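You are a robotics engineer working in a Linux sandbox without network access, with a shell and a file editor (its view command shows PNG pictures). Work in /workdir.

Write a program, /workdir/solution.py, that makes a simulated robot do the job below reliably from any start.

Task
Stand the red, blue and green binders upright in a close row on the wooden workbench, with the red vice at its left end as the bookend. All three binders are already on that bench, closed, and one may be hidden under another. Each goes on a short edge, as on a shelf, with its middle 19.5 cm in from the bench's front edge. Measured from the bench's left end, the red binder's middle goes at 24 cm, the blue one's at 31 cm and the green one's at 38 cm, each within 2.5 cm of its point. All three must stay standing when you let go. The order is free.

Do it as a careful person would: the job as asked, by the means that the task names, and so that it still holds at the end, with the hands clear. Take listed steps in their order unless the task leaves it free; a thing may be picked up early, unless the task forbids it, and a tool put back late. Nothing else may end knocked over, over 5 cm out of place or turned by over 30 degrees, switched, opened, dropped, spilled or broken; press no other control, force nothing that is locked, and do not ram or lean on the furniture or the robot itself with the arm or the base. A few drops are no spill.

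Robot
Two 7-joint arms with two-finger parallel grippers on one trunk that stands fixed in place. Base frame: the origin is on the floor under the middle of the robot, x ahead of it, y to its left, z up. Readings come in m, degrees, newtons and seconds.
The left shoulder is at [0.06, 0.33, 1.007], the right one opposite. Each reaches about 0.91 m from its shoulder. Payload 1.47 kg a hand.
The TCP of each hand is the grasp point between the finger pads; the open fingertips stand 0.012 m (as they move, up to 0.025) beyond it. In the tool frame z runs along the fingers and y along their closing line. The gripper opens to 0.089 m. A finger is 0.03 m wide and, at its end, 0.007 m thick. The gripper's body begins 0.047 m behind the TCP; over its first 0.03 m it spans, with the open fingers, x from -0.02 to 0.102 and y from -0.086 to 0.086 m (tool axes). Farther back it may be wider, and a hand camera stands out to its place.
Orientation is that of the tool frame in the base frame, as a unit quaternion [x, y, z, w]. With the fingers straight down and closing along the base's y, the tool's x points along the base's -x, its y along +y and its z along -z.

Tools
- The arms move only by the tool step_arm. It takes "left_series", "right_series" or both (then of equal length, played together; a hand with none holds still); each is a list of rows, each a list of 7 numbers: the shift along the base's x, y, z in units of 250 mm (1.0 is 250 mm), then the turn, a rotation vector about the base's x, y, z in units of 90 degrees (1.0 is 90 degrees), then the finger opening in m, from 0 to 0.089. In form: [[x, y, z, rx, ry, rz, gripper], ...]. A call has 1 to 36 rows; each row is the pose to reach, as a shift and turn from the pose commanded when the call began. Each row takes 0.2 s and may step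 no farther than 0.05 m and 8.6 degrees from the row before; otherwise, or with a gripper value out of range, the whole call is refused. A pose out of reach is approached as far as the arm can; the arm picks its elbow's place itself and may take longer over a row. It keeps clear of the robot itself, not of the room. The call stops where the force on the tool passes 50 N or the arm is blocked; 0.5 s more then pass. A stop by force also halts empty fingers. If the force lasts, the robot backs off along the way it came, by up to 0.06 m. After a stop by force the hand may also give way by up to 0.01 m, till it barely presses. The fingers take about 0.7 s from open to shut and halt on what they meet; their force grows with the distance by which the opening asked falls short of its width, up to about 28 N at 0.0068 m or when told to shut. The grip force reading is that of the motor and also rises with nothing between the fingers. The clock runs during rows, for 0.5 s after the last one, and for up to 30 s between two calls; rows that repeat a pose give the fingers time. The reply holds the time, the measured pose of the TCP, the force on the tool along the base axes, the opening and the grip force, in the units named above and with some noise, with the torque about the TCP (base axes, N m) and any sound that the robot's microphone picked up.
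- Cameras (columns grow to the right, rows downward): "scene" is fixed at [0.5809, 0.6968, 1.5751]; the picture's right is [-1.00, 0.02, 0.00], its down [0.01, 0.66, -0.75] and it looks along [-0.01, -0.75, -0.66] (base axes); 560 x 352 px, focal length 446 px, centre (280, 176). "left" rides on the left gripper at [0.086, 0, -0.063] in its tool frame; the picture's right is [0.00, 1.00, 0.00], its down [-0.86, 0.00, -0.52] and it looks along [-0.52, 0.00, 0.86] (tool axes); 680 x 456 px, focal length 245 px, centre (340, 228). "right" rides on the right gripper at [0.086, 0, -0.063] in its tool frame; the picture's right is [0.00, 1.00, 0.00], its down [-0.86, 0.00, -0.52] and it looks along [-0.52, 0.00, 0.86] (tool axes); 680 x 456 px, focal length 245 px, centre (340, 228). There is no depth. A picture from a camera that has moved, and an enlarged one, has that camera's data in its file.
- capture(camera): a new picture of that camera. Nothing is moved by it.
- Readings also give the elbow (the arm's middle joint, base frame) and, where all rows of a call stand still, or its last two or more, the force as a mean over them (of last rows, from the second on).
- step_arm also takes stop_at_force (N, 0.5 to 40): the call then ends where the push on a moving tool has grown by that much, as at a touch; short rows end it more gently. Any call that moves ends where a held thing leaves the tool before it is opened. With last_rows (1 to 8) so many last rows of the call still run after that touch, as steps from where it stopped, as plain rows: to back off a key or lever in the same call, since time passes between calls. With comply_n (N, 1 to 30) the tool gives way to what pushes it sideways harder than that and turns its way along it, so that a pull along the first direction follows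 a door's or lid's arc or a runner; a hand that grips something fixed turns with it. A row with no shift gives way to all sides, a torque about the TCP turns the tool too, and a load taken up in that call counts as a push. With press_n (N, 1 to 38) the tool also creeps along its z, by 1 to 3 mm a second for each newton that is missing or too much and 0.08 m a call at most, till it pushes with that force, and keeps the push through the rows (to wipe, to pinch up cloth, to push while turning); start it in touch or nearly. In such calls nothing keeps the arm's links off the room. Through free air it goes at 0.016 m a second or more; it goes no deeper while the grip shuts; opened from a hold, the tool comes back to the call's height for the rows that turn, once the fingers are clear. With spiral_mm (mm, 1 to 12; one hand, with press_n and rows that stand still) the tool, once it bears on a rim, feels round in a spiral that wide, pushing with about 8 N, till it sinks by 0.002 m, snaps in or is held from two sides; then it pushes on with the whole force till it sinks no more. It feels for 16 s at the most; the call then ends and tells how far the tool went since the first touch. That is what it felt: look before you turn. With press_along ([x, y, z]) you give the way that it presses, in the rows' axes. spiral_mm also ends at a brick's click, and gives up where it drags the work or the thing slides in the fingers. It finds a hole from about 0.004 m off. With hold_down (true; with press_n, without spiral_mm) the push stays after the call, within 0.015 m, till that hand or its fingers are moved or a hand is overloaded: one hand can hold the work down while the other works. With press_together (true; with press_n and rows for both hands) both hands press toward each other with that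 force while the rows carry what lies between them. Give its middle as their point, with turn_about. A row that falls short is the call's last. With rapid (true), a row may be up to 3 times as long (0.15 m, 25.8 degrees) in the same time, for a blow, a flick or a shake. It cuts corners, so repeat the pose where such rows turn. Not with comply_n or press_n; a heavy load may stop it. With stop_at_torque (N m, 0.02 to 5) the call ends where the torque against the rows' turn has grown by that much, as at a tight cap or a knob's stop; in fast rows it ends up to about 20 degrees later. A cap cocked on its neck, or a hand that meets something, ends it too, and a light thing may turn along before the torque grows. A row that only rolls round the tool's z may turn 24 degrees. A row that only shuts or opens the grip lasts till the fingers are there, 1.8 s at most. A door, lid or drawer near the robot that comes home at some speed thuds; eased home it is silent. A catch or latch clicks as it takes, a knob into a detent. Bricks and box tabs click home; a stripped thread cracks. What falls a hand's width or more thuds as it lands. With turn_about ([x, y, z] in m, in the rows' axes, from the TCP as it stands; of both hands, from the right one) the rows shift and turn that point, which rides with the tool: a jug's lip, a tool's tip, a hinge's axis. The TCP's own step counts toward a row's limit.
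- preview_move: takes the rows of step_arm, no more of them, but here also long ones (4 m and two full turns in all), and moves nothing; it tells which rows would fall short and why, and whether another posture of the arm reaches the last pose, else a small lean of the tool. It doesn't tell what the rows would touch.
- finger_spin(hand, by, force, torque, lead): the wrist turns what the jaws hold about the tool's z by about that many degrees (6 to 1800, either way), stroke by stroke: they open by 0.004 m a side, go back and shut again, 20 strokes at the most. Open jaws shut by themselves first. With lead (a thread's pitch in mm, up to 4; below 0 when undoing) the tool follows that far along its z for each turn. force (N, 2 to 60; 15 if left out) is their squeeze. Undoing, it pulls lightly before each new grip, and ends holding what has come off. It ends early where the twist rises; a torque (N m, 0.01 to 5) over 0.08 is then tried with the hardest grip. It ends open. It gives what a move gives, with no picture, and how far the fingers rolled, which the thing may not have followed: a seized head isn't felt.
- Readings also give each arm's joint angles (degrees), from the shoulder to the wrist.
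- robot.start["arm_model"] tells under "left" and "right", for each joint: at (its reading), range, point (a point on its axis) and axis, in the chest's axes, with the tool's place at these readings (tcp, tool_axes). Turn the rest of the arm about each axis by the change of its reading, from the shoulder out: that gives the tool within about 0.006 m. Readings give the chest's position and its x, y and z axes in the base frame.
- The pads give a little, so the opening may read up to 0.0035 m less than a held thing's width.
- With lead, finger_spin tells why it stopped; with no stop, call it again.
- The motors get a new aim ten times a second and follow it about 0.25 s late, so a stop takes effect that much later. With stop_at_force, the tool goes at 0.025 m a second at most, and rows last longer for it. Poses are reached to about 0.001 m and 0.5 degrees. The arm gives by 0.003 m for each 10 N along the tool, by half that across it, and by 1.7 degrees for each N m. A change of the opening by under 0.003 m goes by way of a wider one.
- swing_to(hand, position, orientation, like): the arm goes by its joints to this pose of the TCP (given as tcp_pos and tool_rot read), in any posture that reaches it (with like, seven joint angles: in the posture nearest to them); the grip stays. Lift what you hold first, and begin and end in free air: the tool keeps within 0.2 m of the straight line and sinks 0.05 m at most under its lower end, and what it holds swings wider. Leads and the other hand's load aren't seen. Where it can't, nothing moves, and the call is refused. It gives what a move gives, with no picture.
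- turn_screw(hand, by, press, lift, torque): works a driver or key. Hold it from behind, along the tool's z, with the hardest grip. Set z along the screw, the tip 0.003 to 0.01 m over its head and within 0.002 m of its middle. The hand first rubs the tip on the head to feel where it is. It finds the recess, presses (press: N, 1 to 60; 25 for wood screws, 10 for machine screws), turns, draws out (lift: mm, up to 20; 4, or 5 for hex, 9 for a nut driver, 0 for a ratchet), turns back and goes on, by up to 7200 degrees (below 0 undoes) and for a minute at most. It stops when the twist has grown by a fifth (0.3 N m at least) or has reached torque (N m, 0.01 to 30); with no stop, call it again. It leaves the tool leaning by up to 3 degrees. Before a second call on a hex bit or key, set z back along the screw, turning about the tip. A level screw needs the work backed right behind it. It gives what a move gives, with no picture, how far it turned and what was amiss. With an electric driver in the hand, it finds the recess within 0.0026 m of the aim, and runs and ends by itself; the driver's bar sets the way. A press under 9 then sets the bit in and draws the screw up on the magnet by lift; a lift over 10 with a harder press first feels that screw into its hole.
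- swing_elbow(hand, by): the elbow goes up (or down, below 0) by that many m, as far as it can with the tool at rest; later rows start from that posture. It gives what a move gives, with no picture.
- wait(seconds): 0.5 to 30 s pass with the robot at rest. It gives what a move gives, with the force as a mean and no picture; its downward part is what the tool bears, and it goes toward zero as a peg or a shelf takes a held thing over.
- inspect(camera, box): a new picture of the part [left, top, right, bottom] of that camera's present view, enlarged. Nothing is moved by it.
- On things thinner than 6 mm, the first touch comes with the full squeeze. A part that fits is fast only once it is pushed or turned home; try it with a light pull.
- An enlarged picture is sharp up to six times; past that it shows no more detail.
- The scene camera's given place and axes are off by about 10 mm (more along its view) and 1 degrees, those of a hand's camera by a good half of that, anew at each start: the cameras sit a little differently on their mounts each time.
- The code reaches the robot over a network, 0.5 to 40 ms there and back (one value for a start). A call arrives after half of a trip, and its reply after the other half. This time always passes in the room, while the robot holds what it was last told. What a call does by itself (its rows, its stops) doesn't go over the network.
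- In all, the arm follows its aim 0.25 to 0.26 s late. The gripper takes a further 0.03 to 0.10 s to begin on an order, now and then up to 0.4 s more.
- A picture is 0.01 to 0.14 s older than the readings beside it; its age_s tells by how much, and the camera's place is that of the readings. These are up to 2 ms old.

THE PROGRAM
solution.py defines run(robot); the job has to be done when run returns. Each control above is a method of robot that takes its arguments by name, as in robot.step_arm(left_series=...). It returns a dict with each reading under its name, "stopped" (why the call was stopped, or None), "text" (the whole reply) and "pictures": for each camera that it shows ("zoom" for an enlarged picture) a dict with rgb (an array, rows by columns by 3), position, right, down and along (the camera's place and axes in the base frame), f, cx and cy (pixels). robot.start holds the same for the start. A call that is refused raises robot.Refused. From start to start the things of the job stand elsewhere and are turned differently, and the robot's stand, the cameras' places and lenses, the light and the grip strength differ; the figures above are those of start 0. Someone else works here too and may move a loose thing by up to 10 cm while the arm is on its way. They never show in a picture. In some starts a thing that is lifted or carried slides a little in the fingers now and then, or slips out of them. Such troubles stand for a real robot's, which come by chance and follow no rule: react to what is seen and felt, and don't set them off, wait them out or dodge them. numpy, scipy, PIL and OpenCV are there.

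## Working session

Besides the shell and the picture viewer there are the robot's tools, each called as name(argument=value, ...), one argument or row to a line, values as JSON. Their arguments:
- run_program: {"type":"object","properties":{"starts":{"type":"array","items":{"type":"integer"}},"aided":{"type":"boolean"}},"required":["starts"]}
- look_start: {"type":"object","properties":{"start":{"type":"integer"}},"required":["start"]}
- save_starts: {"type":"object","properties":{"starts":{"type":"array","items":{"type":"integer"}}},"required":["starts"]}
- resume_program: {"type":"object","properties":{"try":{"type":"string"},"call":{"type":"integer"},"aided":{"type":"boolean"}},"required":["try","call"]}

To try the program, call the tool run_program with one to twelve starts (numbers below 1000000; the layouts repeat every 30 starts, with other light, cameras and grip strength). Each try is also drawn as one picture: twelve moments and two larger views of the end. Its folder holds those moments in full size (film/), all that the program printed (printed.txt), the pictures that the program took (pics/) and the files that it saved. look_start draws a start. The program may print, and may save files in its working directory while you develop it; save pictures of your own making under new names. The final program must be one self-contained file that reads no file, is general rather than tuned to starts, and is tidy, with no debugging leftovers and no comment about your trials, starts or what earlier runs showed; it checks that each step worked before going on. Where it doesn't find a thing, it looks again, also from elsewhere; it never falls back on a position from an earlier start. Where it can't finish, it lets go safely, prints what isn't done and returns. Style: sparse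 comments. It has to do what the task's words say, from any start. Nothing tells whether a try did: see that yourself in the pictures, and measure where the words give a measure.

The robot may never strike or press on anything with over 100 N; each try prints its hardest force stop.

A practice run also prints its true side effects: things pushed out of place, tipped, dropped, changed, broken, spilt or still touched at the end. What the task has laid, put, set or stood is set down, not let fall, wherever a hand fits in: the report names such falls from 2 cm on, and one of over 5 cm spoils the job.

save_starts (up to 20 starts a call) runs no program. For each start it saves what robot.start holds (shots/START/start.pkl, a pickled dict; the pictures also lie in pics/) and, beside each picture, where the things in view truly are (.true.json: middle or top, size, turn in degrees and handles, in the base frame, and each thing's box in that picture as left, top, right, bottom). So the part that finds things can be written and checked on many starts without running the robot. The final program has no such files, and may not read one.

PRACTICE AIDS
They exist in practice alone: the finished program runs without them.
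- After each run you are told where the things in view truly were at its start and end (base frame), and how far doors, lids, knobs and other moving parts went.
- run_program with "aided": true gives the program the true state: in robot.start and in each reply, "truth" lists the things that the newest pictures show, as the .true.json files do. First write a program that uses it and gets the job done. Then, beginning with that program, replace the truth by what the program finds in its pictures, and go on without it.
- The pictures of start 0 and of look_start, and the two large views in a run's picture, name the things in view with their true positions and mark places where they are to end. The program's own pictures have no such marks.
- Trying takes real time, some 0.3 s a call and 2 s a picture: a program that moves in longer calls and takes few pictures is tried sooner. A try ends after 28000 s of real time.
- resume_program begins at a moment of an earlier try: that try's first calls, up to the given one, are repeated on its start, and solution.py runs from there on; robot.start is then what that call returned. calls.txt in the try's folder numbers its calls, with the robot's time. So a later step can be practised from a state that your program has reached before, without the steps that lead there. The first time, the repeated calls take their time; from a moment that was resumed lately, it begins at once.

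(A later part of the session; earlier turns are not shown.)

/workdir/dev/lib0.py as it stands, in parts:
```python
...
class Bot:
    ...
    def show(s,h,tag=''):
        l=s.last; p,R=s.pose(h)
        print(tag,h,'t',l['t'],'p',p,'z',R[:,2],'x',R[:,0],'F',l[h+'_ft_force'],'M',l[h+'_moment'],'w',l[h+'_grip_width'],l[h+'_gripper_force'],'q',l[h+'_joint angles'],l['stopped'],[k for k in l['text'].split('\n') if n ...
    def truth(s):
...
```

run_program(
  starts=[22,0,1,2,3,4,5,6],
  aided=true,
)

```text
start 22: the program ran to its end; ended at 114 s after 69 calls; force stops 0; side effects: none; picture: runs/006_start22/film.png
truly, at the start (base frame, m): report binder middle [0.55, 0.08, 0.925], turned 26.0 degrees; fitting bench top top [0.805, -0.35, 0.9], turned -90.0 degrees; report binder middle [0.54, -0.205, 0.975], turned 50.0 degrees; report binder middle [0.55, -0.215, 0.925], turned 20.0 degrees; vice screw bar middle [0.4, 0.31, 0.946], turned to -0.0 degrees (shut 0.0, open 200.0); vice jaw middle [0.474, 0.31, 0.97], slid to -0.0 (shut 0.0, open 0.08)
truly, at the end (base frame, m): report binder middle [0.675, 0.158, 1.045], turned 89.0 degrees; fitting bench top top [0.805, -0.35, 0.9], turned -90.0 degrees; report binder middle [0.673, 0.091, 1.045], turned 89.0 degrees; report binder middle [0.674, 0.019, 1.045], turned 90.0 degrees; vice jaw middle [0.474, 0.31, 0.97], slid to -0.0 (shut 0.0, open 0.08); vice screw bar middle [0.4, 0.31, 0.946], turned to -0.0 degrees (shut 0.0, open 200.0)
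truly, parts that move: vice screw bar turns from 0 (shut) to 200 (open) degrees: -0 at the start, -0 to -0 on the way, -0 at the end; vice jaw slides from 0 (shut) to 80 (open) mm: -0 at the start, -0 to -0 on the way, -0 at the end; left fitting bench drawer slides from 0 (shut) to 415 (open) mm: 0 at the start, 0 to 0 on the way, 0 at the end
t the tool's z of: [220.0, -130.0]"]
shut left t 96.2 p [ 0.4572 -0.2154  0.925 ] z [ 1.    -0.004 -0.   ] x [-0.004 -1.    -0.004] F [-3.2, -0.2, -0.7] M [0.12, -0.01, 0.16] w 0.0501 28.1 q [61.8, 42.7, 14.5, 97.5, -109.6, 85.6, 48.2] None ["left joints allow a turn about the tool's z of: [220.0, -130.0]"]
rolled left t 101.0 p [ 0.4606 -0.2147  1.047 ] z [1. 0. 0.] x [ 0.     -0.0028 -1.    ] F [-0.6, -1.3, -3.9] M [-0.03, 0.29, -0.13] w 0.0501 27.7 q [63.7, 29.4, 11.0, 98.0, -104.3, 79.9, -52.4] None ["left joints allow a turn about the tool's z of: [120.0, -230.0]"]
   look [([0.675, 0.158, 1.045], 0, 89.0), ([0.673, 0.091, 1.045], 0, 90.0), ([0.555, -0.215, 1.047], 1, 90.0)]
slid y left t 105.5 p [0.4606 0.0205 1.0456] z [ 1.     -0.      0.0042] x [ 0.0042  0.0028 -1.    ] F [-0.1, 0.5, -5.2] M [-0.02, 0.13, -0.13] w 0.0501 28.2 q [54.1, -7.2, 5.5, 144.7, -113.3, 69.7, -38.2] None ["left joints allow a turn about the tool's z of: [130.0, -210.0]"]
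slid x left t 109.2 p [0.581  0.0198 1.0478] z [ 1.      0.0028 -0.    ] x [ 0.     -0.0028 -1.    ] F [0.4, 1.2, -6.2] M [0.02, 0.33, 0.04] w 0.0501 27.5 q [45.5, 6.0, -1.4, 128.3, -125.5, 59.1, -35.4] None ["left joints allow a turn about the tool's z of: [140.0, -210.0]"]
   look [([0.675, 0.158, 1.045], 0, 89.0), ([0.673, 0.091, 1.045], 0, 90.0), ([0.675, 0.02, 1.047], 1, 90.0)]
down left t 110.5 p [0.5804 0.0201 1.0461] z [ 1.     -0.0014  0.0085] x [ 0.0085 -0.0014 -1.    ] F [-1.6, 0.9, -4.1] M [0.21, 0.13, 0.15] w 0.0501 28.2 q [45.6, 6.2, -1.3, 128.6, -126.2, 59.8, -34.7] None ["left joints allow a turn about the tool's z of: [140.0, -210.0]"]
open left t 112.0 p [0.5804 0.0201 1.0461] z [ 1.     -0.0014 -0.    ] x [ 0.      0.0014 -1.    ] F [-0.6, 0.4, 0.0] M [0.04, -0.05, 0.04] w 0.0575 0.0 q [45.5, 6.0, -1.3, 128.5, -125.9, 59.2, -35.3] None ["left joints allow a turn about the tool's z of: [140.0, -210.0]"]
   look [([0.675, 0.158, 1.045], 0, 89.0), ([0.673, 0.091, 1.045], 0, 89.0), ([0.674, 0.019, 1.045], 0, 90.0), ([0.675, 0.158, 1.045], 0, 89.0), ([0.673, 0.091, 1.045], 0, 89.0), ([0.674, 0.019, 1.045], 0, 90.0)]
out left t 113.6 p [0.5103 0.0191 1.0466] z [ 1.     -0.0014 -0.    ] x [ 0.      0.0014 -1.    ] F [0.1, -0.1, 0.1] M [0.03, -0.01, 0.01] w 0.0575 0.0 q [49.3, -2.1, 3.1, 138.5, -119.2, 65.0, -37.0] None ["left joints allow a turn about the tool's z of: [130.0, -210.0]"]
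   look [([0.675, 0.158, 1.045], 0, 89.0), ([0.673, 0.091, 1.045], 0, 89.0), ([0.674, 0.019, 1.045], 0, 90.0)]

start 0: the program ran to its end; ended at 121 s after 69 calls; force stops 0; side effects: none; picture: runs/006_start0/film.png
truly, at the start (base frame, m): report binder middle [0.65, 0.18, 0.925], turned 26.0 degrees; fitting bench top top [0.905, -0.25, 0.9], turned -90.0 degrees; report binder middle [0.64, -0.105, 0.975], turned 50.0 degrees; report binder middle [0.65, -0.115, 0.925], turned 20.0 degrees; vice screw bar middle [0.5, 0.41, 0.946], turned to -0.0 degrees (shut 0.0, open 200.0); vice jaw middle [0.574, 0.41, 0.97], slid to -0.0 (shut 0.0, open 0.08)
truly, at the end (base frame, m): report binder middle [0.775, 0.262, 1.045], turned 89.0 degrees; fitting bench top top [0.905, -0.25, 0.9], turned -90.0 degrees; report binder middle [0.776, 0.192, 1.045], turned 90.0 degrees; report binder middle [0.774, 0.12, 1.045], turned 90.0 degrees; vice jaw middle [0.574, 0.41, 0.97], slid to -0.0 (shut 0.0, open 0.08); vice screw bar middle [0.5, 0.41, 0.946], turned to -0.0 degrees (shut 0.0, open 200.0)
truly, parts that move: vice screw bar turns from 0 (shut) to 200 (open) degrees: -0 at the start, -0 to -0 on the way, -0 at the end; vice jaw slides from 0 (shut) to 80 (open) mm: -0 at the start, -0 to -0 on the way, -0 at the end; left fitting bench drawer slides from 0 (shut) to 415 (open) mm: 0 at the start, 0 to 0 on the way, 0 at the end
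's z of: [230.0, -120.0]"]
shut left t 102.8 p [ 0.5567 -0.1139  0.9249] z [1.    0.004 0.   ] x [ 0.004 -1.     0.   ] F [-1.1, 0.2, 3.2] M [-0.05, 0.42, -0.23] w 0.0497 27.9 q [54.8, 34.6, 4.0, 109.1, -117.4, 73.5, 57.0] None ["left joints allow a turn about the tool's z of: [230.0, -120.0]"]
rolled left t 107.6 p [ 0.5602 -0.1147  1.0458] z [ 1.     -0.0014  0.0028] x [ 0.0028  0.0014 -1.    ] F [-0.8, -0.5, -1.9] M [-0.06, 0.03, -0.17] w 0.0497 28.1 q [57.7, 21.0, -0.8, 109.2, -112.8, 65.3, -44.6] None ["left joints allow a turn about the tool's z of: [130.0, -220.0]"]
   look [([0.775, 0.262, 1.045], 0, 89.0), ([0.776, 0.192, 1.045], 0, 90.0), ([0.654, -0.115, 1.045], 0, 89.0)]
slid y left t 112.2 p [0.5605 0.1199 1.0461] z [ 1.     -0.0028  0.0028] x [ 0.0028 -0.0028 -1.    ] F [-0.4, -0.7, -5.4] M [-0.15, -0.29, -0.39] w 0.0497 28.0 q [44.9, -7.8, -10.3, 143.7, -136.8, 55.9, -29.4] None ["left joints allow a turn about the tool's z of: [140.0, -200.0]"]
slid x left t 115.1 p [0.6799 0.1194 1.0457] z [1.     0.0071 0.0057] x [ 0.0057  0.0014 -1.    ] F [-0.4, -0.3, -2.8] M [0.01, -0.25, -0.08] w 0.0497 27.5 q [38.9, 11.3, -13.9, 120.8, -143.6, 46.9, -23.9] None ["left joints allow a turn about the tool's z of: [240.0, -200.0]"]
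   look [([0.775, 0.262, 1.045], 0, 89.0), ([0.776, 0.192, 1.045], 0, 90.0), ([0.774, 0.12, 1.045], 0, 90.0)]
down left t 116.5 p [0.6799 0.1194 1.0456] z [0.9999 0.0071 0.0085] x [ 0.0085  0.0014 -1.    ] F [-0.8, 0.2, 2.7] M [0.21, 0.38, 0.09] w 0.0497 27.5 q [38.9, 11.4, -13.9, 120.9, -143.8, 47.3, -23.6] None ["left joints allow a turn about the tool's z of: [250.0, -200.0]"]
open left t 118.9 p [0.6799 0.1194 1.0457] z [0.9999 0.0071 0.0085] x [ 0.0085  0.0014 -1.    ] F [0.2, -0.4, 0.6] M [0.0, 0.02, 0.0] w 0.0576 0.1 q [38.9, 11.4, -13.9, 120.9, -143.8, 47.2, -23.6] None ["left joints allow a turn about the tool's z of: [150.0, -200.0]"]
   look [([0.775, 0.262, 1.045], 0, 89.0), ([0.776, 0.192, 1.045], 0, 90.0), ([0.774, 0.12, 1.045], 0, 90.0), ([0.775, 0.262, 1.045], 0, 89.0), ([0.776, 0.192, 1.045], 0, 90.0), ([0.774, 0.12, 1.045], 0, 90.0)]
out left t 120.5 p [0.6101 0.1206 1.0428] z [1.     0.0071 0.    ] x [-0.      0.0014 -1.    ] F [-0.1, -0.1, -0.3] M [0.0, -0.03, 0.01] w 0.0576 0.1 q [41.6, 0.5, -11.4, 134.8, -140.2, 52.6, -26.8] None ["left joints allow a turn about the tool's z of: [140.0, -200.0]"]
   look [([0.775, 0.262, 1.045], 0, 89.0), ([0.776, 0.192, 1.045], 0, 90.0), ([0.774, 0.12, 1.045], 0, 90.0)]

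start 1: the program ran to its end; ended at 114 s after 69 calls; force stops 0; side effects: none; picture: runs/006_start1/film.png
truly, at the start (base frame, m): report binder middle [0.55, 0.13, 0.925], turned 26.0 degrees; fitting bench top top [0.805, -0.3, 0.9], turned -90.0 degrees; report binder middle [0.54, -0.155, 0.975], turned 50.0 degrees; report binder middle [0.55, -0.165, 0.925], turned 20.0 degrees; vice screw bar middle [0.4, 0.36, 0.946], turned to -0.0 degrees (shut 0.0, open 200.0); vice jaw middle [0.474, 0.36, 0.97], slid to -0.0 (shut 0.0, open 0.08)
truly, at the end (base frame, m): report binder middle [0.673, 0.211, 1.045], turned 89.0 degrees; fitting bench top top [0.805, -0.3, 0.9], turned -90.0 degrees; report binder middle [0.67, 0.144, 1.045], turned 89.0 degrees; report binder middle [0.674, 0.071, 1.045], turned 90.0 degrees; vice jaw middle [0.474, 0.36, 0.97], slid to -0.0 (shut 0.0, open 0.08); vice screw bar middle [0.4, 0.36, 0.946], turned to -0.0 degrees (shut 0.0, open 200.0)
truly, parts that move: vice screw bar turns from 0 (shut) to 200 (open) degrees: -0 at the start, -0 to -0 on the way, -0 at the end; vice jaw slides from 0 (shut) to 80 (open) mm: -0 at the start, -0 to -0 on the way, -0 at the end; left fitting bench drawer slides from 0 (shut) to 415 (open) mm: 0 at the start, 0 to 0 on the way, 0 at the end
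out the tool's z of: [230.0, -120.0]"]
shut left t 97.1 p [ 0.4569 -0.1651  0.9251] z [ 1.    -0.002 -0.   ] x [-0.002 -1.    -0.002] F [-0.2, 1.9, 3.9] M [-0.09, 0.38, -0.07] w 0.0503 27.8 q [61.3, 35.4, 12.2, 109.2, -109.3, 84.5, 53.7] None ["left joints allow a turn about the tool's z of: [230.0, -120.0]"]
rolled left t 101.8 p [ 0.4585 -0.1656  1.0461] z [ 1.     -0.0071 -0.0028] x [-0.0028  0.0014 -1.    ] F [-0.1, -1.1, -5.6] M [-0.06, 0.21, -0.16] w 0.0503 28.4 q [62.4, 21.0, 9.7, 110.0, -104.9, 77.9, -48.4] None ["left joints allow a turn about the tool's z of: [120.0, -220.0]"]
   look [([0.673, 0.211, 1.045], 0, 89.0), ([0.667, 0.141, 1.045], 0, 90.0), ([0.552, -0.167, 1.046], 1, 90.0)]
slid y left t 106.6 p [0.4578 0.0714 1.0463] z [1.     0.0014 0.    ] x [-0.      0.0042 -1.    ] F [-1.3, -0.1, -5.4] M [0.09, 0.4, 0.02] w 0.0503 28.1 q [51.9, -16.0, 2.7, 152.7, -117.0, 66.1, -37.4] None ["left joints allow a turn about the tool's z of: [140.0, -210.0]"]
slid x left t 109.6 p [0.5806 0.0703 1.0459] z [1.     0.     0.0057] x [ 0.0057  0.     -1.    ] F [-4.3, -1.5, -4.0] M [0.08, 0.23, 0.17] w 0.0503 28.2 q [43.6, 0.7, -4.8, 134.8, -131.6, 57.1, -31.6] None ["left joints allow a turn about the tool's z of: [140.0, -200.0]"]
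   look [([0.673, 0.211, 1.045], 0, 89.0), ([0.67, 0.143, 1.045], 0, 90.0), ([0.674, 0.07, 1.046], 0, 90.0)]
down left t 111.0 p [0.5808 0.0709 1.0442] z [0.9999 0.     0.0113] x [ 0.0113  0.     -0.9999] F [-1.8, -1.3, -2.5] M [0.13, 0.05, 0.02] w 0.0503 27.7 q [43.6, 0.9, -4.8, 135.1, -132.3, 57.8, -30.9] None ["left joints allow a turn about the tool's z of: [140.0, -200.0]"]
open left t 112.5 p [0.5812 0.071  1.0437] z [1.     0.0014 0.0028] x [ 0.0028 -0.0014 -1.    ] F [-2.1, -1.5, 2.6] M [0.1, 0.06, 0.14] w 0.0579 0.0 q [43.5, 0.9, -4.8, 134.9, -131.7, 57.2, -31.2] None ["left joints allow a turn about the tool's z of: [140.0, -200.0]"]
   look [([0.673, 0.211, 1.045], 0, 89.0), ([0.67, 0.144, 1.045], 0, 89.0), ([0.674, 0.071, 1.045], 0, 90.0), ([0.673, 0.211, 1.045], 0, 89.0), ([0.67, 0.144, 1.045], 0, 89.0), ([0.674, 0.071, 1.045], 0, 90.0)]
out left t 114.1 p [0.5116 0.0721 1.0428] z [1.     0.     0.0042] x [ 0.0042 -0.0028 -1.    ] F [0.5, 0.0, -0.3] M [0.01, -0.01, 0.03] w 0.0579 0.1 q [46.7, -8.7, -0.2, 146.0, -125.1, 62.3, -33.5] None ["left joints allow a turn about the tool's z of: [140.0, -210.0]"]
   look [([0.673, 0.211, 1.045], 0, 89.0), ([0.67, 0.144, 1.045], 0, 89.0), ([0.674, 0.071, 1.045], 0, 90.0)]

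start 2: the program ran to its end; ended at 116 s after 69 calls; force stops 0; side effects: none; picture: runs/006_start2/film.png
truly, at the start (base frame, m): report binder middle [0.55, 0.18, 0.925], turned 26.0 degrees; fitting bench top top [0.805, -0.25, 0.9], turned -90.0 degrees; report binder middle [0.54, -0.105, 0.975], turned 50.0 degrees; report binder middle [0.55, -0.115, 0.925], turned 20.0 degrees; vice screw bar middle [0.4, 0.41, 0.946], turned to -0.0 degrees (shut 0.0, open 200.0); vice jaw middle [0.475, 0.41, 0.97], slid to -0.0 (shut 0.0, open 0.08)
truly, at the end (base frame, m): report binder middle [0.675, 0.261, 1.045], turned 89.0 degrees; fitting bench top top [0.805, -0.25, 0.9], turned -90.0 degrees; report binder middle [0.674, 0.19, 1.045], turned 89.0 degrees; report binder middle [0.674, 0.121, 1.045], turned 90.0 degrees; vice jaw middle [0.475, 0.41, 0.97], slid to -0.0 (shut 0.0, open 0.08); vice screw bar middle [0.4, 0.41, 0.946], turned to -0.0 degrees (shut 0.0, open 200.0)
truly, parts that move: vice screw bar turns from 0 (shut) to 200 (open) degrees: -0 at the start, -0 to -0 on the way, -0 at the end; vice jaw slides from 0 (shut) to 80 (open) mm: -0 at the start, -0 to -0 on the way, -0 at the end; left fitting bench drawer slides from 0 (shut) to 415 (open) mm: 0 at the start, 0 to 0 on the way, 0 at the end
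he tool's z of: [230.0, -120.0]"]
shut left t 99.0 p [ 0.4572 -0.1156  0.9251] z [ 1.    -0.003 -0.005] x [-0.003 -1.     0.001] F [-2.9, 0.9, 0.2] M [-0.04, -0.87, 0.15] w 0.0502 28.1 q [64.6, 28.3, 5.5, 119.6, -108.9, 81.0, 58.9] None ["left joints allow a turn about the tool's z of: [230.0, -120.0]"]
rolled left t 104.5 p [ 0.4575 -0.1156  1.0473] z [ 1.     -0.0028 -0.0057] x [-0.0057  0.     -1.    ] F [0.5, 0.8, -8.3] M [0.04, 0.62, -0.02] w 0.0502 27.4 q [65.1, 13.1, 4.2, 120.2, -105.1, 75.4, -45.0] None ["left joints allow a turn about the tool's z of: [130.0, -220.0]"]
   look [([0.675, 0.261, 1.045], 0, 89.0), ([0.674, 0.189, 1.045], 0, 90.0), ([0.551, -0.116, 1.047], 1, 90.0)]
slid y left t 109.0 p [0.4579 0.1199 1.0478] z [1.     0.0042 0.0028] x [ 0.0028  0.0042 -1.    ] F [0.2, -0.6, -6.9] M [-0.05, 0.5, -0.09] w 0.0502 28.3 q [55.9, -24.7, -7.7, 159.7, -123.3, 64.6, -38.5] None ["left joints allow a turn about the tool's z of: [140.0, -220.0]"]
slid x left t 111.9 p [0.5811 0.1206 1.0479] z [1.     0.0042 0.0028] x [ 0.0028  0.0014 -1.    ] F [-0.5, 0.4, -6.8] M [0.0, 0.33, 0.07] w 0.0502 28.3 q [48.8, -4.8, -16.0, 140.1, -138.1, 54.8, -29.2] None ["left joints allow a turn about the tool's z of: [140.0, -200.0]"]
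   look [([0.675, 0.261, 1.045], 0, 89.0), ([0.674, 0.189, 1.045], 0, 90.0), ([0.675, 0.121, 1.047], 1, 90.0)]
down left t 113.2 p [0.5816 0.1206 1.0454] z [0.9999 0.0014 0.0141] x [ 0.0141  0.0014 -0.9999] F [-0.5, 0.3, -3.9] M [0.01, -0.04, 0.1] w 0.0502 27.7 q [48.7, -4.2, -16.0, 140.3, -139.1, 55.7, -28.0] None ["left joints allow a turn about the tool's z of: [140.0, -200.0]"]
open left t 114.8 p [0.5814 0.1196 1.0455] z [1.     0.0014 0.0028] x [ 0.0028  0.0014 -1.    ] F [-1.1, -1.6, 1.2] M [0.04, 0.05, 0.08] w 0.0575 0.0 q [48.7, -4.4, -16.0, 140.0, -138.3, 54.8, -28.8] None ["left joints allow a turn about the tool's z of: [140.0, -200.0]"]
   look [([0.675, 0.261, 1.045], 0, 89.0), ([0.674, 0.19, 1.045], 0, 89.0), ([0.674, 0.121, 1.045], 0, 90.0), ([0.675, 0.261, 1.045], 0, 89.0), ([0.674, 0.19, 1.045], 0, 89.0), ([0.674, 0.121, 1.045], 0, 90.0)]
out left t 116.3 p [0.5113 0.1211 1.0442] z [1.     0.     0.0014] x [ 0.0014  0.     -1.    ] F [0.2, 0.4, 0.1] M [0.02, -0.05, 0.01] w 0.0575 0.1 q [53.6, -15.9, -13.5, 152.2, -131.9, 60.7, -33.6] None ["left joints allow a turn about the tool's z of: [140.0, -210.0]"]
   look [([0.675, 0.261, 1.045], 0, 89.0), ([0.674, 0.19, 1.045], 0, 89.0), ([0.674, 0.121, 1.045], 0, 90.0)]

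start 3: the program ran to its end; ended at 117 s after 69 calls; force stops 0; side effects: none; picture: runs/006_start3/film.png
truly, at the start (base frame, m): report binder middle [0.6, 0.13, 0.925], turned 26.0 degrees; fitting bench top top [0.855, -0.3, 0.9], turned -90.0 degrees; report binder middle [0.59, -0.155, 0.975], turned 50.0 degrees; report binder middle [0.6, -0.165, 0.925], turned 20.0 degrees; vice screw bar middle [0.45, 0.36, 0.946], turned to -0.0 degrees (shut 0.0, open 200.0); vice jaw middle [0.525, 0.36, 0.97], slid to -0.0 (shut 0.0, open 0.08)
truly, at the end (base frame, m): report binder middle [0.725, 0.212, 1.045], turned 90.0 degrees; fitting bench top top [0.855, -0.3, 0.9], turned -90.0 degrees; report binder middle [0.725, 0.141, 1.045], turned 90.0 degrees; report binder middle [0.725, 0.07, 1.045], turned 90.0 degrees; vice jaw middle [0.525, 0.36, 0.97], slid to -0.0 (shut 0.0, open 0.08); left fitting bench drawer middle [0.728, 0.029, 0.778], slid to 0.0 (shut 0.0, open 0.415); vice screw bar middle [0.45, 0.36, 0.946], turned to -0.0 degrees (shut 0.0, open 200.0)
truly, parts that move: vice screw bar turns from 0 (shut) to 200 (open) degrees: -0 at the start, -0 to -0 on the way, -0 at the end; vice jaw slides from 0 (shut) to 80 (open) mm: -0 at the start, -0 to -0 on the way, -0 at the end; left fitting bench drawer slides from 0 (shut) to 415 (open) mm: 0 at the start, 0 to 0 on the way, 0 at the end
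a turn about the tool's z of: [230.0, -120.0]"]
shut left t 98.4 p [ 0.5057 -0.164   0.9248] z [ 1.    -0.     0.002] x [ 0.    -1.    -0.002] F [-1.6, 0.6, 2.7] M [-0.04, -0.3, 0.21] w 0.0498 27.4 q [56.7, 37.8, 11.4, 105.0, -113.5, 80.6, 52.6] None ["left joints allow a turn about the tool's z of: [230.0, -120.0]"]
rolled left t 103.3 p [ 0.5077 -0.165   1.0467] z [ 1.      0.0042 -0.0057] x [-0.0057  0.0014 -1.    ] F [0.5, -0.5, -5.9] M [0.07, 0.27, 0.0] w 0.0498 26.9 q [58.9, 24.1, 7.8, 105.0, -107.4, 73.4, -49.4] None ["left joints allow a turn about the tool's z of: [120.0, -220.0]"]
   look [([0.725, 0.212, 1.045], 0, 90.0), ([0.725, 0.141, 1.045], 0, 90.0), ([0.602, -0.165, 1.045], 0, 90.0)]
slid y left t 108.6 p [0.5075 0.0693 1.0473] z [ 1.      0.0085 -0.0028] x [-0.0028  0.0028 -1.    ] F [0.9, -0.1, -5.2] M [0.0, 0.11, -0.11] w 0.0498 27.2 q [47.7, -9.3, -0.2, 145.7, -123.1, 62.5, -35.4] None ["left joints allow a turn about the tool's z of: [140.0, -210.0]"]
slid x left t 111.6 p [0.631  0.0712 1.0463] z [1.     0.     0.0028] x [ 0.0028 -0.0028 -1.    ] F [1.1, -0.9, -4.2] M [0.1, -0.19, -0.03] w 0.0498 27.0 q [40.2, 7.5, -6.2, 126.0, -135.2, 52.8, -30.0] None ["left joints allow a turn about the tool's z of: [140.0, -200.0]"]
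   look [([0.725, 0.212, 1.045], 0, 90.0), ([0.725, 0.141, 1.045], 0, 90.0), ([0.725, 0.071, 1.045], 0, 90.0)]
down left t 113.0 p [0.6306 0.0701 1.0461] z [1.     0.0014 0.0014] x [ 0.0014  0.0014 -1.    ] F [-0.6, -0.5, 3.2] M [0.32, 0.37, -0.01] w 0.0498 26.4 q [40.3, 7.6, -6.1, 125.9, -134.9, 52.9, -30.3] None ["left joints allow a turn about the tool's z of: [140.0, -200.0]"]
open left t 115.0 p [0.6306 0.0702 1.0462] z [1.     0.0014 0.    ] x [-0.      0.0014 -1.    ] F [-0.7, -0.4, -0.5] M [-0.01, 0.02, 0.0] w 0.0577 0.2 q [40.2, 7.5, -6.1, 125.9, -134.9, 52.7, -30.3] None ["left joints allow a turn about the tool's z of: [140.0, -200.0]"]
   look [([0.725, 0.212, 1.045], 0, 90.0), ([0.725, 0.141, 1.045], 0, 90.0), ([0.725, 0.07, 1.045], 0, 90.0), ([0.725, 0.212, 1.045], 0, 90.0), ([0.725, 0.141, 1.045], 0, 90.0), ([0.725, 0.07, 1.045], 0, 90.0)]
out left t 116.6 p [0.56   0.071  1.0444] z [1. 0. 0.] x [ 0.      0.0028 -1.    ] F [0.1, -0.1, 0.1] M [-0.03, -0.04, 0.02] w 0.0577 0.1 q [43.4, -2.2, -2.5, 138.3, -129.8, 58.5, -32.3] None ["left joints allow a turn about the tool's z of: [140.0, -200.0]"]
   look [([0.725, 0.212, 1.045], 0, 90.0), ([0.725, 0.141, 1.045], 0, 90.0), ([0.725, 0.07, 1.045], 0, 90.0)]

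start 4: the program ran to its end; ended at 119 s after 69 calls; force stops 0; side effects: none; picture: runs/006_start4/film.png
truly, at the start (base frame, m): report binder middle [0.6, 0.08, 0.925], turned 26.0 degrees; fitting bench top top [0.855, -0.35, 0.9], turned -90.0 degrees; report binder middle [0.59, -0.205, 0.975], turned 50.0 degrees; report binder middle [0.6, -0.215, 0.925], turned 20.0 degrees; vice screw bar middle [0.45, 0.31, 0.946], turned to -0.0 degrees (shut 0.0, open 200.0); vice jaw middle [0.524, 0.31, 0.97], slid to -0.0 (shut 0.0, open 0.08)
truly, at the end (base frame, m): report binder middle [0.727, 0.162, 1.045], turned 89.0 degrees; fitting bench top top [0.855, -0.35, 0.9], turned -90.0 degrees; report binder middle [0.723, 0.093, 1.045], turned 89.0 degrees; report binder middle [0.726, 0.022, 1.045], turned 90.0 degrees; vice jaw middle [0.524, 0.31, 0.97], slid to -0.0 (shut 0.0, open 0.08); vice screw bar middle [0.45, 0.31, 0.946], turned to -0.0 degrees (shut 0.0, open 200.0)
truly, parts that move: vice screw bar turns from 0 (shut) to 200 (open) degrees: -0 at the start, -0 to -0 on the way, -0 at the end; vice jaw slides from 0 (shut) to 80 (open) mm: -0 at the start, -0 to -0 on the way, -0 at the end; left fitting bench drawer slides from 0 (shut) to 415 (open) mm: 0 at the start, 0 to 0 on the way, 0 at the end
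e tool's z of: [220.0, -130.0]"]
shut left t 101.1 p [ 0.5048 -0.2152  0.9251] z [1.    0.001 0.001] x [ 0.001 -1.     0.001] F [-1.2, -0.2, 1.6] M [-0.1, -0.59, -0.04] w 0.0499 28.4 q [58.9, 45.2, 12.4, 92.7, -112.2, 81.3, 47.2] None ["left joints allow a turn about the tool's z of: [220.0, -130.0]"]
rolled left t 105.9 p [ 0.5062 -0.2168  1.0449] z [ 1.     -0.0028 -0.0028] x [-0.0028 -0.0028 -1.    ] F [0.0, -2.9, 0.1] M [-0.22, 0.1, -0.21] w 0.0499 27.7 q [61.6, 32.5, 8.0, 93.1, -106.3, 74.7, -53.1] None ["left joints allow a turn about the tool's z of: [120.0, -230.0]"]
   look [([0.727, 0.162, 1.045], 0, 89.0), ([0.723, 0.092, 1.045], 0, 90.0), ([0.601, -0.218, 1.045], 1, 90.0)]
slid y left t 110.4 p [0.5049 0.0217 1.0451] z [ 1.     -0.0057 -0.0028] x [-0.0029 -0.0085 -1.    ] F [0.6, -3.9, 3.3] M [-0.3, 0.0, -0.28] w 0.0499 27.7 q [51.2, -3.1, 1.6, 139.7, -119.2, 65.1, -36.3] None ["left joints allow a turn about the tool's z of: [130.0, -210.0]"]
slid x left t 113.4 p [0.6302 0.0218 1.0445] z [ 1.      0.0028 -0.0014] x [-0.0014  0.0028 -1.    ] F [-2.9, -0.3, 3.5] M [0.02, -0.41, 0.32] w 0.0499 27.7 q [43.1, 12.4, -4.0, 120.1, -129.0, 54.7, -34.5] None ["left joints allow a turn about the tool's z of: [140.0, -210.0]"]
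   look [([0.727, 0.162, 1.045], 0, 89.0), ([0.723, 0.092, 1.045], 0, 90.0), ([0.725, 0.021, 1.045], 0, 90.0)]
down left t 114.8 p [0.6306 0.0215 1.0449] z [1.     0.0042 0.    ] x [-0.      0.0014 -1.    ] F [-1.3, 0.4, 5.0] M [0.1, 0.21, -0.32] w 0.0499 27.9 q [43.1, 12.5, -4.0, 120.0, -129.0, 54.8, -34.4] None ["left joints allow a turn about the tool's z of: [140.0, -210.0]"]
open left t 117.1 p [0.6306 0.0218 1.0449] z [1.     0.0042 0.0014] x [ 0.0014  0.0014 -1.    ] F [0.2, -0.1, -0.5] M [0.0, -0.03, 0.01] w 0.0579 0.2 q [43.1, 12.5, -4.0, 120.1, -129.2, 54.9, -34.2] None ["left joints allow a turn about the tool's z of: [140.0, -210.0]"]
   look [([0.727, 0.162, 1.045], 0, 89.0), ([0.723, 0.093, 1.045], 0, 89.0), ([0.726, 0.022, 1.045], 0, 90.0), ([0.727, 0.162, 1.045], 0, 89.0), ([0.723, 0.093, 1.045], 0, 89.0), ([0.726, 0.022, 1.045], 0, 90.0)]
out left t 118.8 p [0.5617 0.0211 1.0399] z [1.     0.0014 0.    ] x [-0.      0.0014 -1.    ] F [0.4, -0.8, -0.4] M [-0.01, 0.01, -0.01] w 0.0579 0.0 q [46.8, 4.4, -0.6, 131.7, -124.5, 61.4, -34.9] None ["left joints allow a turn about the tool's z of: [140.0, -210.0]"]
   look [([0.727, 0.162, 1.045], 0, 89.0), ([0.723, 0.093, 1.045], 0, 89.0), ([0.726, 0.022, 1.045], 0, 90.0)]

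start 5: the program ran to its end; ended at 115 s after 69 calls; force stops 0; side effects: none; picture: runs/006_start5/film.png
truly, at the start (base frame, m): report binder middle [0.65, 0.08, 0.925], turned 26.0 degrees; fitting bench top top [0.905, -0.35, 0.9], turned -90.0 degrees; report binder middle [0.64, -0.205, 0.975], turned 50.0 degrees; report binder middle [0.65, -0.215, 0.925], turned 20.0 degrees; vice screw bar middle [0.5, 0.31, 0.946], turned to -0.0 degrees (shut 0.0, open 200.0); vice jaw middle [0.574, 0.31, 0.97], slid to -0.0 (shut 0.0, open 0.08)
truly, at the end (base frame, m): report binder middle [0.775, 0.162, 1.045], turned 90.0 degrees; fitting bench top top [0.905, -0.35, 0.9], turned -90.0 degrees; report binder middle [0.776, 0.092, 1.045], turned 89.0 degrees; report binder middle [0.776, 0.021, 1.045], turned 90.0 degrees; vice jaw middle [0.574, 0.31, 0.97], slid to -0.0 (shut 0.0, open 0.08); vice screw bar middle [0.5, 0.31, 0.946], turned to -0.0 degrees (shut 0.0, open 200.0)
truly, parts that move: vice screw bar turns from 0 (shut) to 200 (open) degrees: -0 at the start, -0 to -0 on the way, -0 at the end; vice jaw slides from 0 (shut) to 80 (open) mm: -0 at the start, -0 to -0 on the way, -0 at the end; left fitting bench drawer slides from 0 (shut) to 415 (open) mm: 0 at the start, 0 to 0 on the way, 0 at the end
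tool's z of: [220.0, -160.0]"]
shut left t 95.9 p [ 0.5569 -0.2142  0.9251] z [ 1.    -0.002 -0.004] x [-0.002 -1.    -0.002] F [-1.7, 0.9, 3.8] M [-0.04, 0.3, -0.17] w 0.0499 27.6 q [53.6, 48.5, 13.2, 86.8, -116.2, 76.8, 45.0] None ["left joints allow a turn about the tool's z of: [220.0, -160.0]"]
rolled left t 100.6 p [ 0.5574 -0.2157  1.0463] z [ 1.     -0.0014 -0.0028] x [-0.0028 -0.0042 -1.    ] F [0.1, -0.7, -3.9] M [-0.03, 0.0, -0.15] w 0.0499 28.0 q [57.2, 36.3, 7.5, 87.0, -108.7, 69.9, -54.5] None ["left joints allow a turn about the tool's z of: [120.0, -230.0]"]
   look [([0.775, 0.162, 1.045], 0, 90.0), ([0.776, 0.09, 1.045], 0, 90.0), ([0.65, -0.217, 1.045], 1, 89.0)]
slid y left t 105.1 p [0.5572 0.0215 1.0463] z [ 1.      0.0085 -0.0028] x [-0.0028  0.0028 -1.    ] F [-0.3, 0.0, -5.3] M [0.01, 0.13, -0.05] w 0.0499 28.0 q [46.7, 3.1, 0.1, 132.0, -123.1, 61.2, -36.4] None ["left joints allow a turn about the tool's z of: [140.0, -210.0]"]
slid x left t 108.8 p [0.6833 0.0212 1.0464] z [ 1.      0.0028 -0.0028] x [-0.0028  0.0028 -1.    ] F [0.6, -0.6, -4.7] M [0.13, 0.14, 0.05] w 0.0499 28.2 q [39.0, 19.4, -4.2, 109.9, -131.2, 50.0, -34.6] None ["left joints allow a turn about the tool's z of: [140.0, -210.0]"]
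   look [([0.775, 0.162, 1.045], 0, 90.0), ([0.776, 0.09, 1.045], 0, 90.0), ([0.776, 0.021, 1.045], 0, 90.0)]
down left t 110.1 p [0.6828 0.0209 1.0457] z [1.     0.0042 0.0028] x [ 0.0028  0.0014 -1.    ] F [-0.7, -0.1, -0.2] M [0.16, 0.36, 0.07] w 0.0499 27.6 q [39.0, 19.5, -4.2, 110.0, -131.6, 50.4, -34.3] None ["left joints allow a turn about the tool's z of: [140.0, -210.0]"]
open left t 113.2 p [0.6826 0.0213 1.0445] z [1.     0.0042 0.0028] x [ 0.0028  0.0014 -1.    ] F [0.1, -0.2, -0.8] M [0.03, 0.01, 0.01] w 0.0576 0.0 q [39.0, 19.6, -4.2, 110.0, -131.6, 50.4, -34.2] None ["left joints allow a turn about the tool's z of: [140.0, -210.0]"]
   look [([0.775, 0.162, 1.045], 0, 90.0), ([0.776, 0.092, 1.045], 0, 89.0), ([0.776, 0.021, 1.045], 0, 90.0), ([0.775, 0.162, 1.045], 0, 90.0), ([0.776, 0.092, 1.045], 0, 89.0), ([0.776, 0.021, 1.045], 0, 90.0)]
out left t 114.8 p [0.6116 0.0226 1.0438] z [1.     0.0028 0.0028] x [ 0.0028  0.0028 -1.    ] F [0.4, -0.1, -0.1] M [-0.02, -0.01, -0.04] w 0.0576 0.0 q [42.7, 10.0, -1.8, 123.7, -128.3, 56.8, -34.5] None ["left joints allow a turn about the tool's z of: [140.0, -210.0]"]
   look [([0.775, 0.162, 1.045], 0, 90.0), ([0.776, 0.092, 1.045], 0, 89.0), ([0.776, 0.021, 1.045], 0, 90.0)]

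start 6: the program ran to its end; ended at 115 s after 69 calls; force stops 0; side effects: none; picture: runs/006_start6/film.png
truly, at the start (base frame, m): report binder middle [0.6, 0.13, 0.925], turned 26.0 degrees; fitting bench top top [0.855, -0.3, 0.9], turned -90.0 degrees; report binder middle [0.59, -0.155, 0.975], turned 50.0 degrees; report binder middle [0.6, -0.165, 0.925], turned 20.0 degrees; vice screw bar middle [0.45, 0.36, 0.946], turned to -0.0 degrees (shut 0.0, open 200.0); vice jaw middle [0.524, 0.36, 0.97], slid to -0.0 (shut 0.0, open 0.08)
truly, at the end (base frame, m): report binder middle [0.724, 0.214, 1.045], turned 89.0 degrees; fitting bench top top [0.855, -0.3, 0.9], turned -90.0 degrees; report binder middle [0.727, 0.14, 1.045], turned 89.0 degrees; report binder middle [0.724, 0.072, 1.045], turned 90.0 degrees; vice jaw middle [0.524, 0.36, 0.97], slid to -0.0 (shut 0.0, open 0.08); vice screw bar middle [0.45, 0.36, 0.946], turned to -0.0 degrees (shut 0.0, open 200.0)
truly, parts that move: vice screw bar turns from 0 (shut) to 200 (open) degrees: -0 at the start, -0 to -0 on the way, -0 at the end; vice jaw slides from 0 (shut) to 80 (open) mm: -0 at the start, -0 to -0 on the way, -0 at the end; left fitting bench drawer slides from 0 (shut) to 415 (open) mm: 0 at the start, 0 to 0 on the way, 0 at the end
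 z of: [230.0, -120.0]"]
shut left t 97.2 p [ 0.5069 -0.167   0.9254] z [ 1.    -0.002 -0.   ] x [-0.002 -1.    -0.002] F [-0.2, -0.2, 1.2] M [-0.02, 0.09, 0.04] w 0.0497 27.7 q [58.7, 37.9, 9.0, 104.2, -112.6, 79.3, 52.6] None ["left joints allow a turn about the tool's z of: [230.0, -120.0]"]
rolled left t 101.9 p [ 0.5084 -0.1664  1.0497] z [ 0.9998 -0.0084  0.017 ] x [ 0.0169 -0.0057 -0.9998] F [0.3, -1.9, -0.6] M [-0.14, -0.45, -0.32] w 0.0497 28.5 q [61.1, 24.1, 5.1, 105.3, -108.6, 72.9, -47.8] None ["left joints allow a turn about the tool's z of: [120.0, -220.0]"]
   look [([0.724, 0.214, 1.045], 0, 89.0), ([0.727, 0.139, 1.045], 0, 89.0), ([0.602, -0.168, 1.047], 1, 89.0)]
slid y left t 106.5 p [0.5081 0.0717 1.0479] z [ 0.9996 -0.014   0.0227] x [ 0.0226 -0.0086 -0.9997] F [0.0, -2.3, -1.2] M [-0.16, -0.7, -0.48] w 0.0497 27.9 q [49.4, -9.6, -2.5, 146.9, -126.3, 63.3, -33.0] None ["left joints allow a turn about the tool's z of: [140.0, -210.0]"]
slid x left t 109.4 p [0.6298 0.0737 1.0496] z [0.9999 0.     0.0113] x [ 0.0113  0.     -0.9999] F [-1.1, -0.1, -2.0] M [0.05, -0.3, -0.09] w 0.0497 27.8 q [42.1, 6.9, -8.3, 126.5, -135.8, 53.0, -29.6] None ["left joints allow a turn about the tool's z of: [140.0, -200.0]"]
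   look [([0.724, 0.214, 1.045], 0, 89.0), ([0.727, 0.139, 1.045], 0, 89.0), ([0.724, 0.073, 1.047], 1, 89.0)]
down left t 110.8 p [0.6307 0.073  1.047 ] z [0.9999 0.0014 0.017 ] x [ 0.017  -0.0014 -0.9999] F [-1.5, 0.3, -0.1] M [0.01, -0.51, 0.03] w 0.0497 27.8 q [42.2, 7.6, -8.2, 126.4, -135.8, 53.7, -29.2] None ["left joints allow a turn about the tool's z of: [140.0, -200.0]"]
open left t 113.9 p [0.6302 0.0728 1.045 ] z [ 1.      0.0014 -0.0028] x [-0.0028 -0.0042 -1.    ] F [0.4, 0.4, -0.3] M [0.01, 0.02, -0.01] w 0.0571 0.1 q [42.0, 7.3, -8.2, 126.2, -135.2, 52.3, -29.7] None ["left joints allow a turn about the tool's z of: [140.0, -200.0]"]
   look [([0.724, 0.214, 1.045], 0, 89.0), ([0.727, 0.14, 1.045], 0, 89.0), ([0.724, 0.072, 1.045], 0, 90.0), ([0.724, 0.214, 1.045], 0, 89.0), ([0.727, 0.14, 1.045], 0, 89.0), ([0.724, 0.072, 1.045], 0, 90.0)]
out left t 115.5 p [0.563  0.073  1.0456] z [ 1.     -0.     -0.0028] x [-0.0028 -0.0028 -1.    ] F [-0.1, -0.2, 0.0] M [-0.01, 0.03, 0.0] w 0.0571 0.0 q [44.9, -2.2, -4.7, 138.0, -130.2, 57.8, -32.1] None ["left joints allow a turn about the tool's z of: [140.0, -200.0]"]
   look [([0.724, 0.214, 1.045], 0, 89.0), ([0.727, 0.14, 1.045], 0, 89.0), ([0.724, 0.072, 1.045], 0, 90.0)]
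```

```bash
cd /workdir/runs; for s in 22 5 6; do echo == $s; grep -h "^half\|^pulled\|^stepped\|^unpitched\|^rolled left" 006_start$s/printed.txt | sed 's/q \[.*//; s/ x \[[^]]*\]//' | head -5;  grep -A1 "^stepped\|^unpitched" 006_start$s/printed.txt | grep look; done; grep -h "^shut" 006_*/printed.txt | sed 's/.* w //; s/ q.*//' | tr '\n' ';'
```

```text
== 22
half right t 16.5 p [ 0.658  -0.2058  0.9903] z [ 0.4237 -0.0009 -0.9058] F [4.6, 0.4, 2.5] M [0.04, 0.12, 0.0] w 0.0889 0.1 
pulled right t 18.0 p [ 0.6387 -0.2049  0.9913] z [ 0.4255  0.0011 -0.905 ] F [6.9, -0.9, 5.4] M [0.08, 0.18, -0.02] w 0.0889 0.0 
rolled left t 66.7 p [ 0.5212 -0.2065  1.2353] z [ 0.7567 -0.0227 -0.6534] F [-2.0, -1.3, 1.8] M [-0.45, 0.29, -0.17] w 0.0504 28.1 
stepped left t 71.2 p [0.5221 0.0013 1.1831] z [ 0.7734  0.0206 -0.6336] F [-1.8, 1.6, -3.9] M [-0.02, 0.29, -0.02] w 0.0499 28.0 
unpitched left t 74.2 p [ 0.4114 -0.0003  1.1187] z [ 0.9665  0.0004 -0.2565] F [0.3, 1.2, 0.3] M [-0.06, 0.13, 0.06] w 0.0499 27.8 
   look [([0.675, 0.158, 1.045], 0, 89.0), ([0.581, 0.003, 1.078], 22, 90.0), ([0.552, -0.215, 0.925], 90, -22.0)]
   look [([0.675, 0.158, 1.045], 0, 89.0), ([0.507, -0.001, 1.045], 1, 90.0), ([0.552, -0.215, 0.925], 90, -22.0)]
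== 5
half right t 16.9 p [ 0.7591 -0.2063  0.9911] z [ 0.422   0.     -0.9066] F [5.2, 0.0, 2.2] M [0.05, 0.11, -0.02] w 0.0889 0.1 
pulled right t 18.5 p [ 0.738  -0.2057  0.9925] z [ 0.4237  0.0015 -0.9058] F [7.4, 0.4, 4.8] M [0.01, 0.18, -0.02] w 0.0889 0.0 
rolled left t 67.2 p [ 0.6    -0.1991  1.2293] z [ 0.7992 -0.0439 -0.5994] F [-2.1, -1.6, 0.6] M [-0.41, 0.33, -0.17] w 0.05 28.4 
stepped left t 71.7 p [0.6198 0.0016 1.184 ] z [ 0.7724  0.011  -0.6351] F [0.1, -0.4, -6.4] M [-0.04, 0.41, -0.02] w 0.05 27.7 
unpitched left t 74.7 p [ 0.5097 -0.001   1.1191] z [ 0.968  -0.0028 -0.2511] F [-0.6, -0.1, -2.6] M [-0.07, -0.29, -0.18] w 0.05 28.2 
   look [([0.774, 0.16, 1.045], 0, 90.0), ([0.675, 0.003, 1.08], 25, 90.0), ([0.65, -0.215, 0.925], 90, -16.0)]
   look [([0.774, 0.16, 1.045], 0, 90.0), ([0.602, -0.002, 1.047], 1, 90.0), ([0.65, -0.215, 0.925], 90, -16.0)]
== 6
half right t 16.7 p [ 0.7097 -0.1565  0.9896] z [ 0.422  -0.0009 -0.9066] F [3.8, 0.4, 1.6] M [0.03, 0.07, -0.04] w 0.0889 0.0 
pulled right t 18.2 p [ 0.6879 -0.1559  0.9912] z [ 0.422  -0.0009 -0.9066] F [5.0, 0.0, 4.6] M [0.01, 0.16, -0.05] w 0.0889 0.1 
rolled left t 67.5 p [ 0.5684 -0.156   1.2356] z [ 0.7568 -0.0081 -0.6536] F [-1.8, -2.0, -1.1] M [-0.26, 0.47, -0.06] w 0.05 27.8 
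stepped left t 72.0 p [0.5702 0.0504 1.183 ] z [ 0.7734  0.0134 -0.6337] F [-1.2, 0.1, -5.2] M [0.08, 0.42, -0.06] w 0.05 27.2 
unpitched left t 75.0 p [0.4595 0.0499 1.1195] z [ 0.9672 -0.0096 -0.2538] F [0.3, -0.5, -3.5] M [-0.05, -0.21, -0.17] w 0.05 28.2 
   look [([0.723, 0.214, 1.045], 0, 89.0), ([0.625, 0.051, 1.08], 25, 90.0), ([0.601, -0.166, 0.925], 90, -5.0)]
   look [([0.723, 0.214, 1.045], 0, 89.0), ([0.551, 0.049, 1.047], 1, 89.0), ([0.601, -0.166, 0.925], 90, -5.0)]
0.05 27.9;0.0498 27.5;0.0497 27.9;0.0499 28.0;0.05 27.5;0.0503 27.8;0.0501 28.0;0.0501 28.1;0.0502 28.1;0.0499 28.1;0.0504 27.8;0.0501 28.1;0.05 26.5;0.0501 27.3;0.0498 27.4;0.05 28.4;0.0502 27.9;0.0499 28.4;0.0499 28.0;0.05 28.1;0.0499 27.6;0.0501 27.9;0.05 28.3;0.0497 27.7;
```

View /workdir/runs/006_start1/film.png

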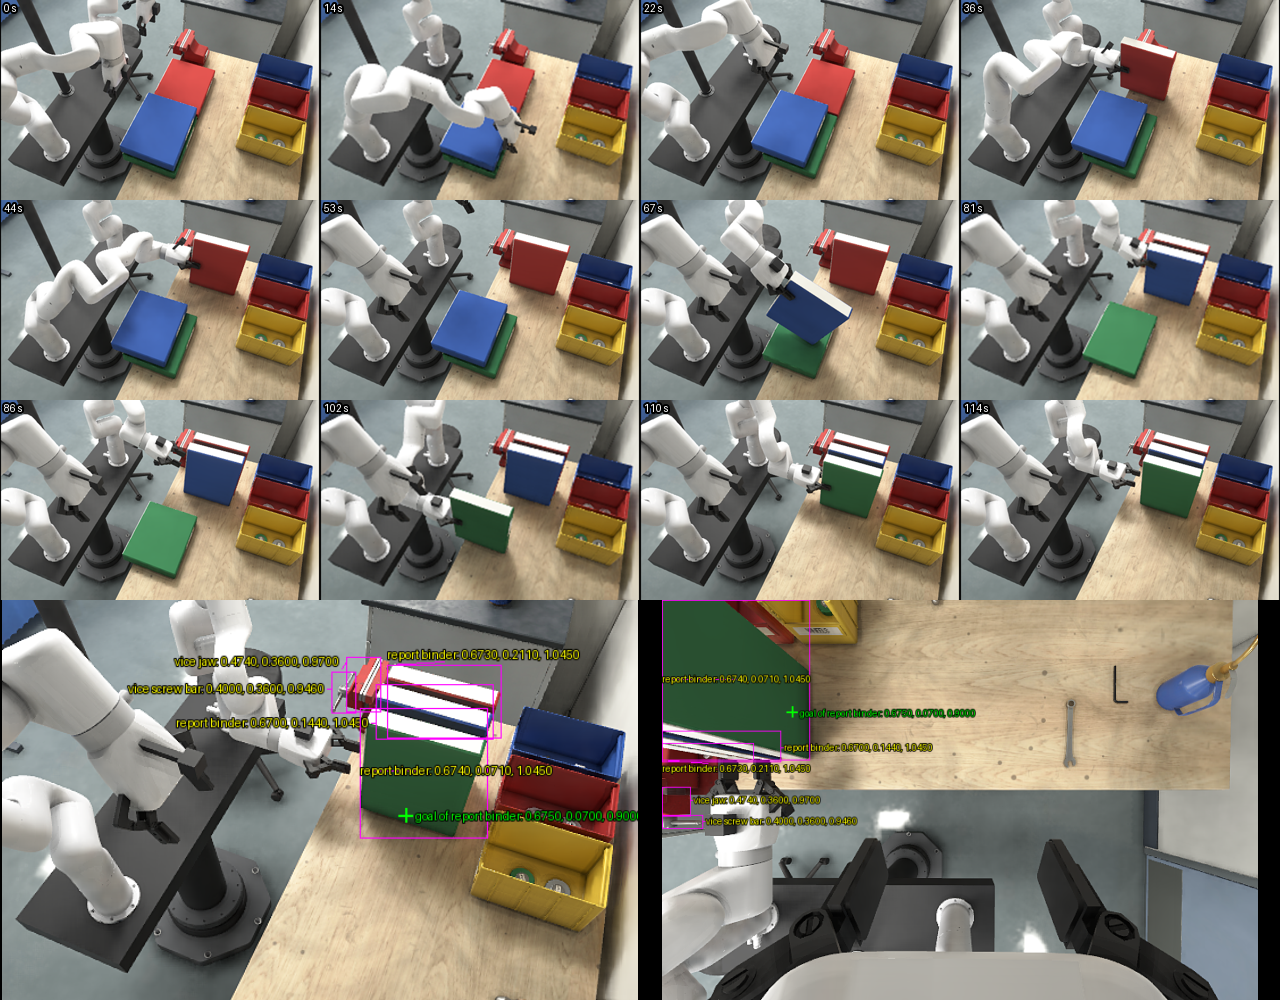

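```bash
cd /workdir; cat > dev/quiet.py <<'E'
_print=print
def print(*a):
    with open('log.txt','a') as f: _print(*a,file=f)
    if a and str(a[0]).startswith(('MOVED','OFF','BLOCKED')): _print(*a)
E
sed -i "s/'t:','chest','stopped'/'t:','chest','stopped','left joints allow','right joints allow'/" dev/lib0.py
cat dev/quiet.py dev/lib0.py dev/e2.py > solution.py
```

```text
(no output)
```

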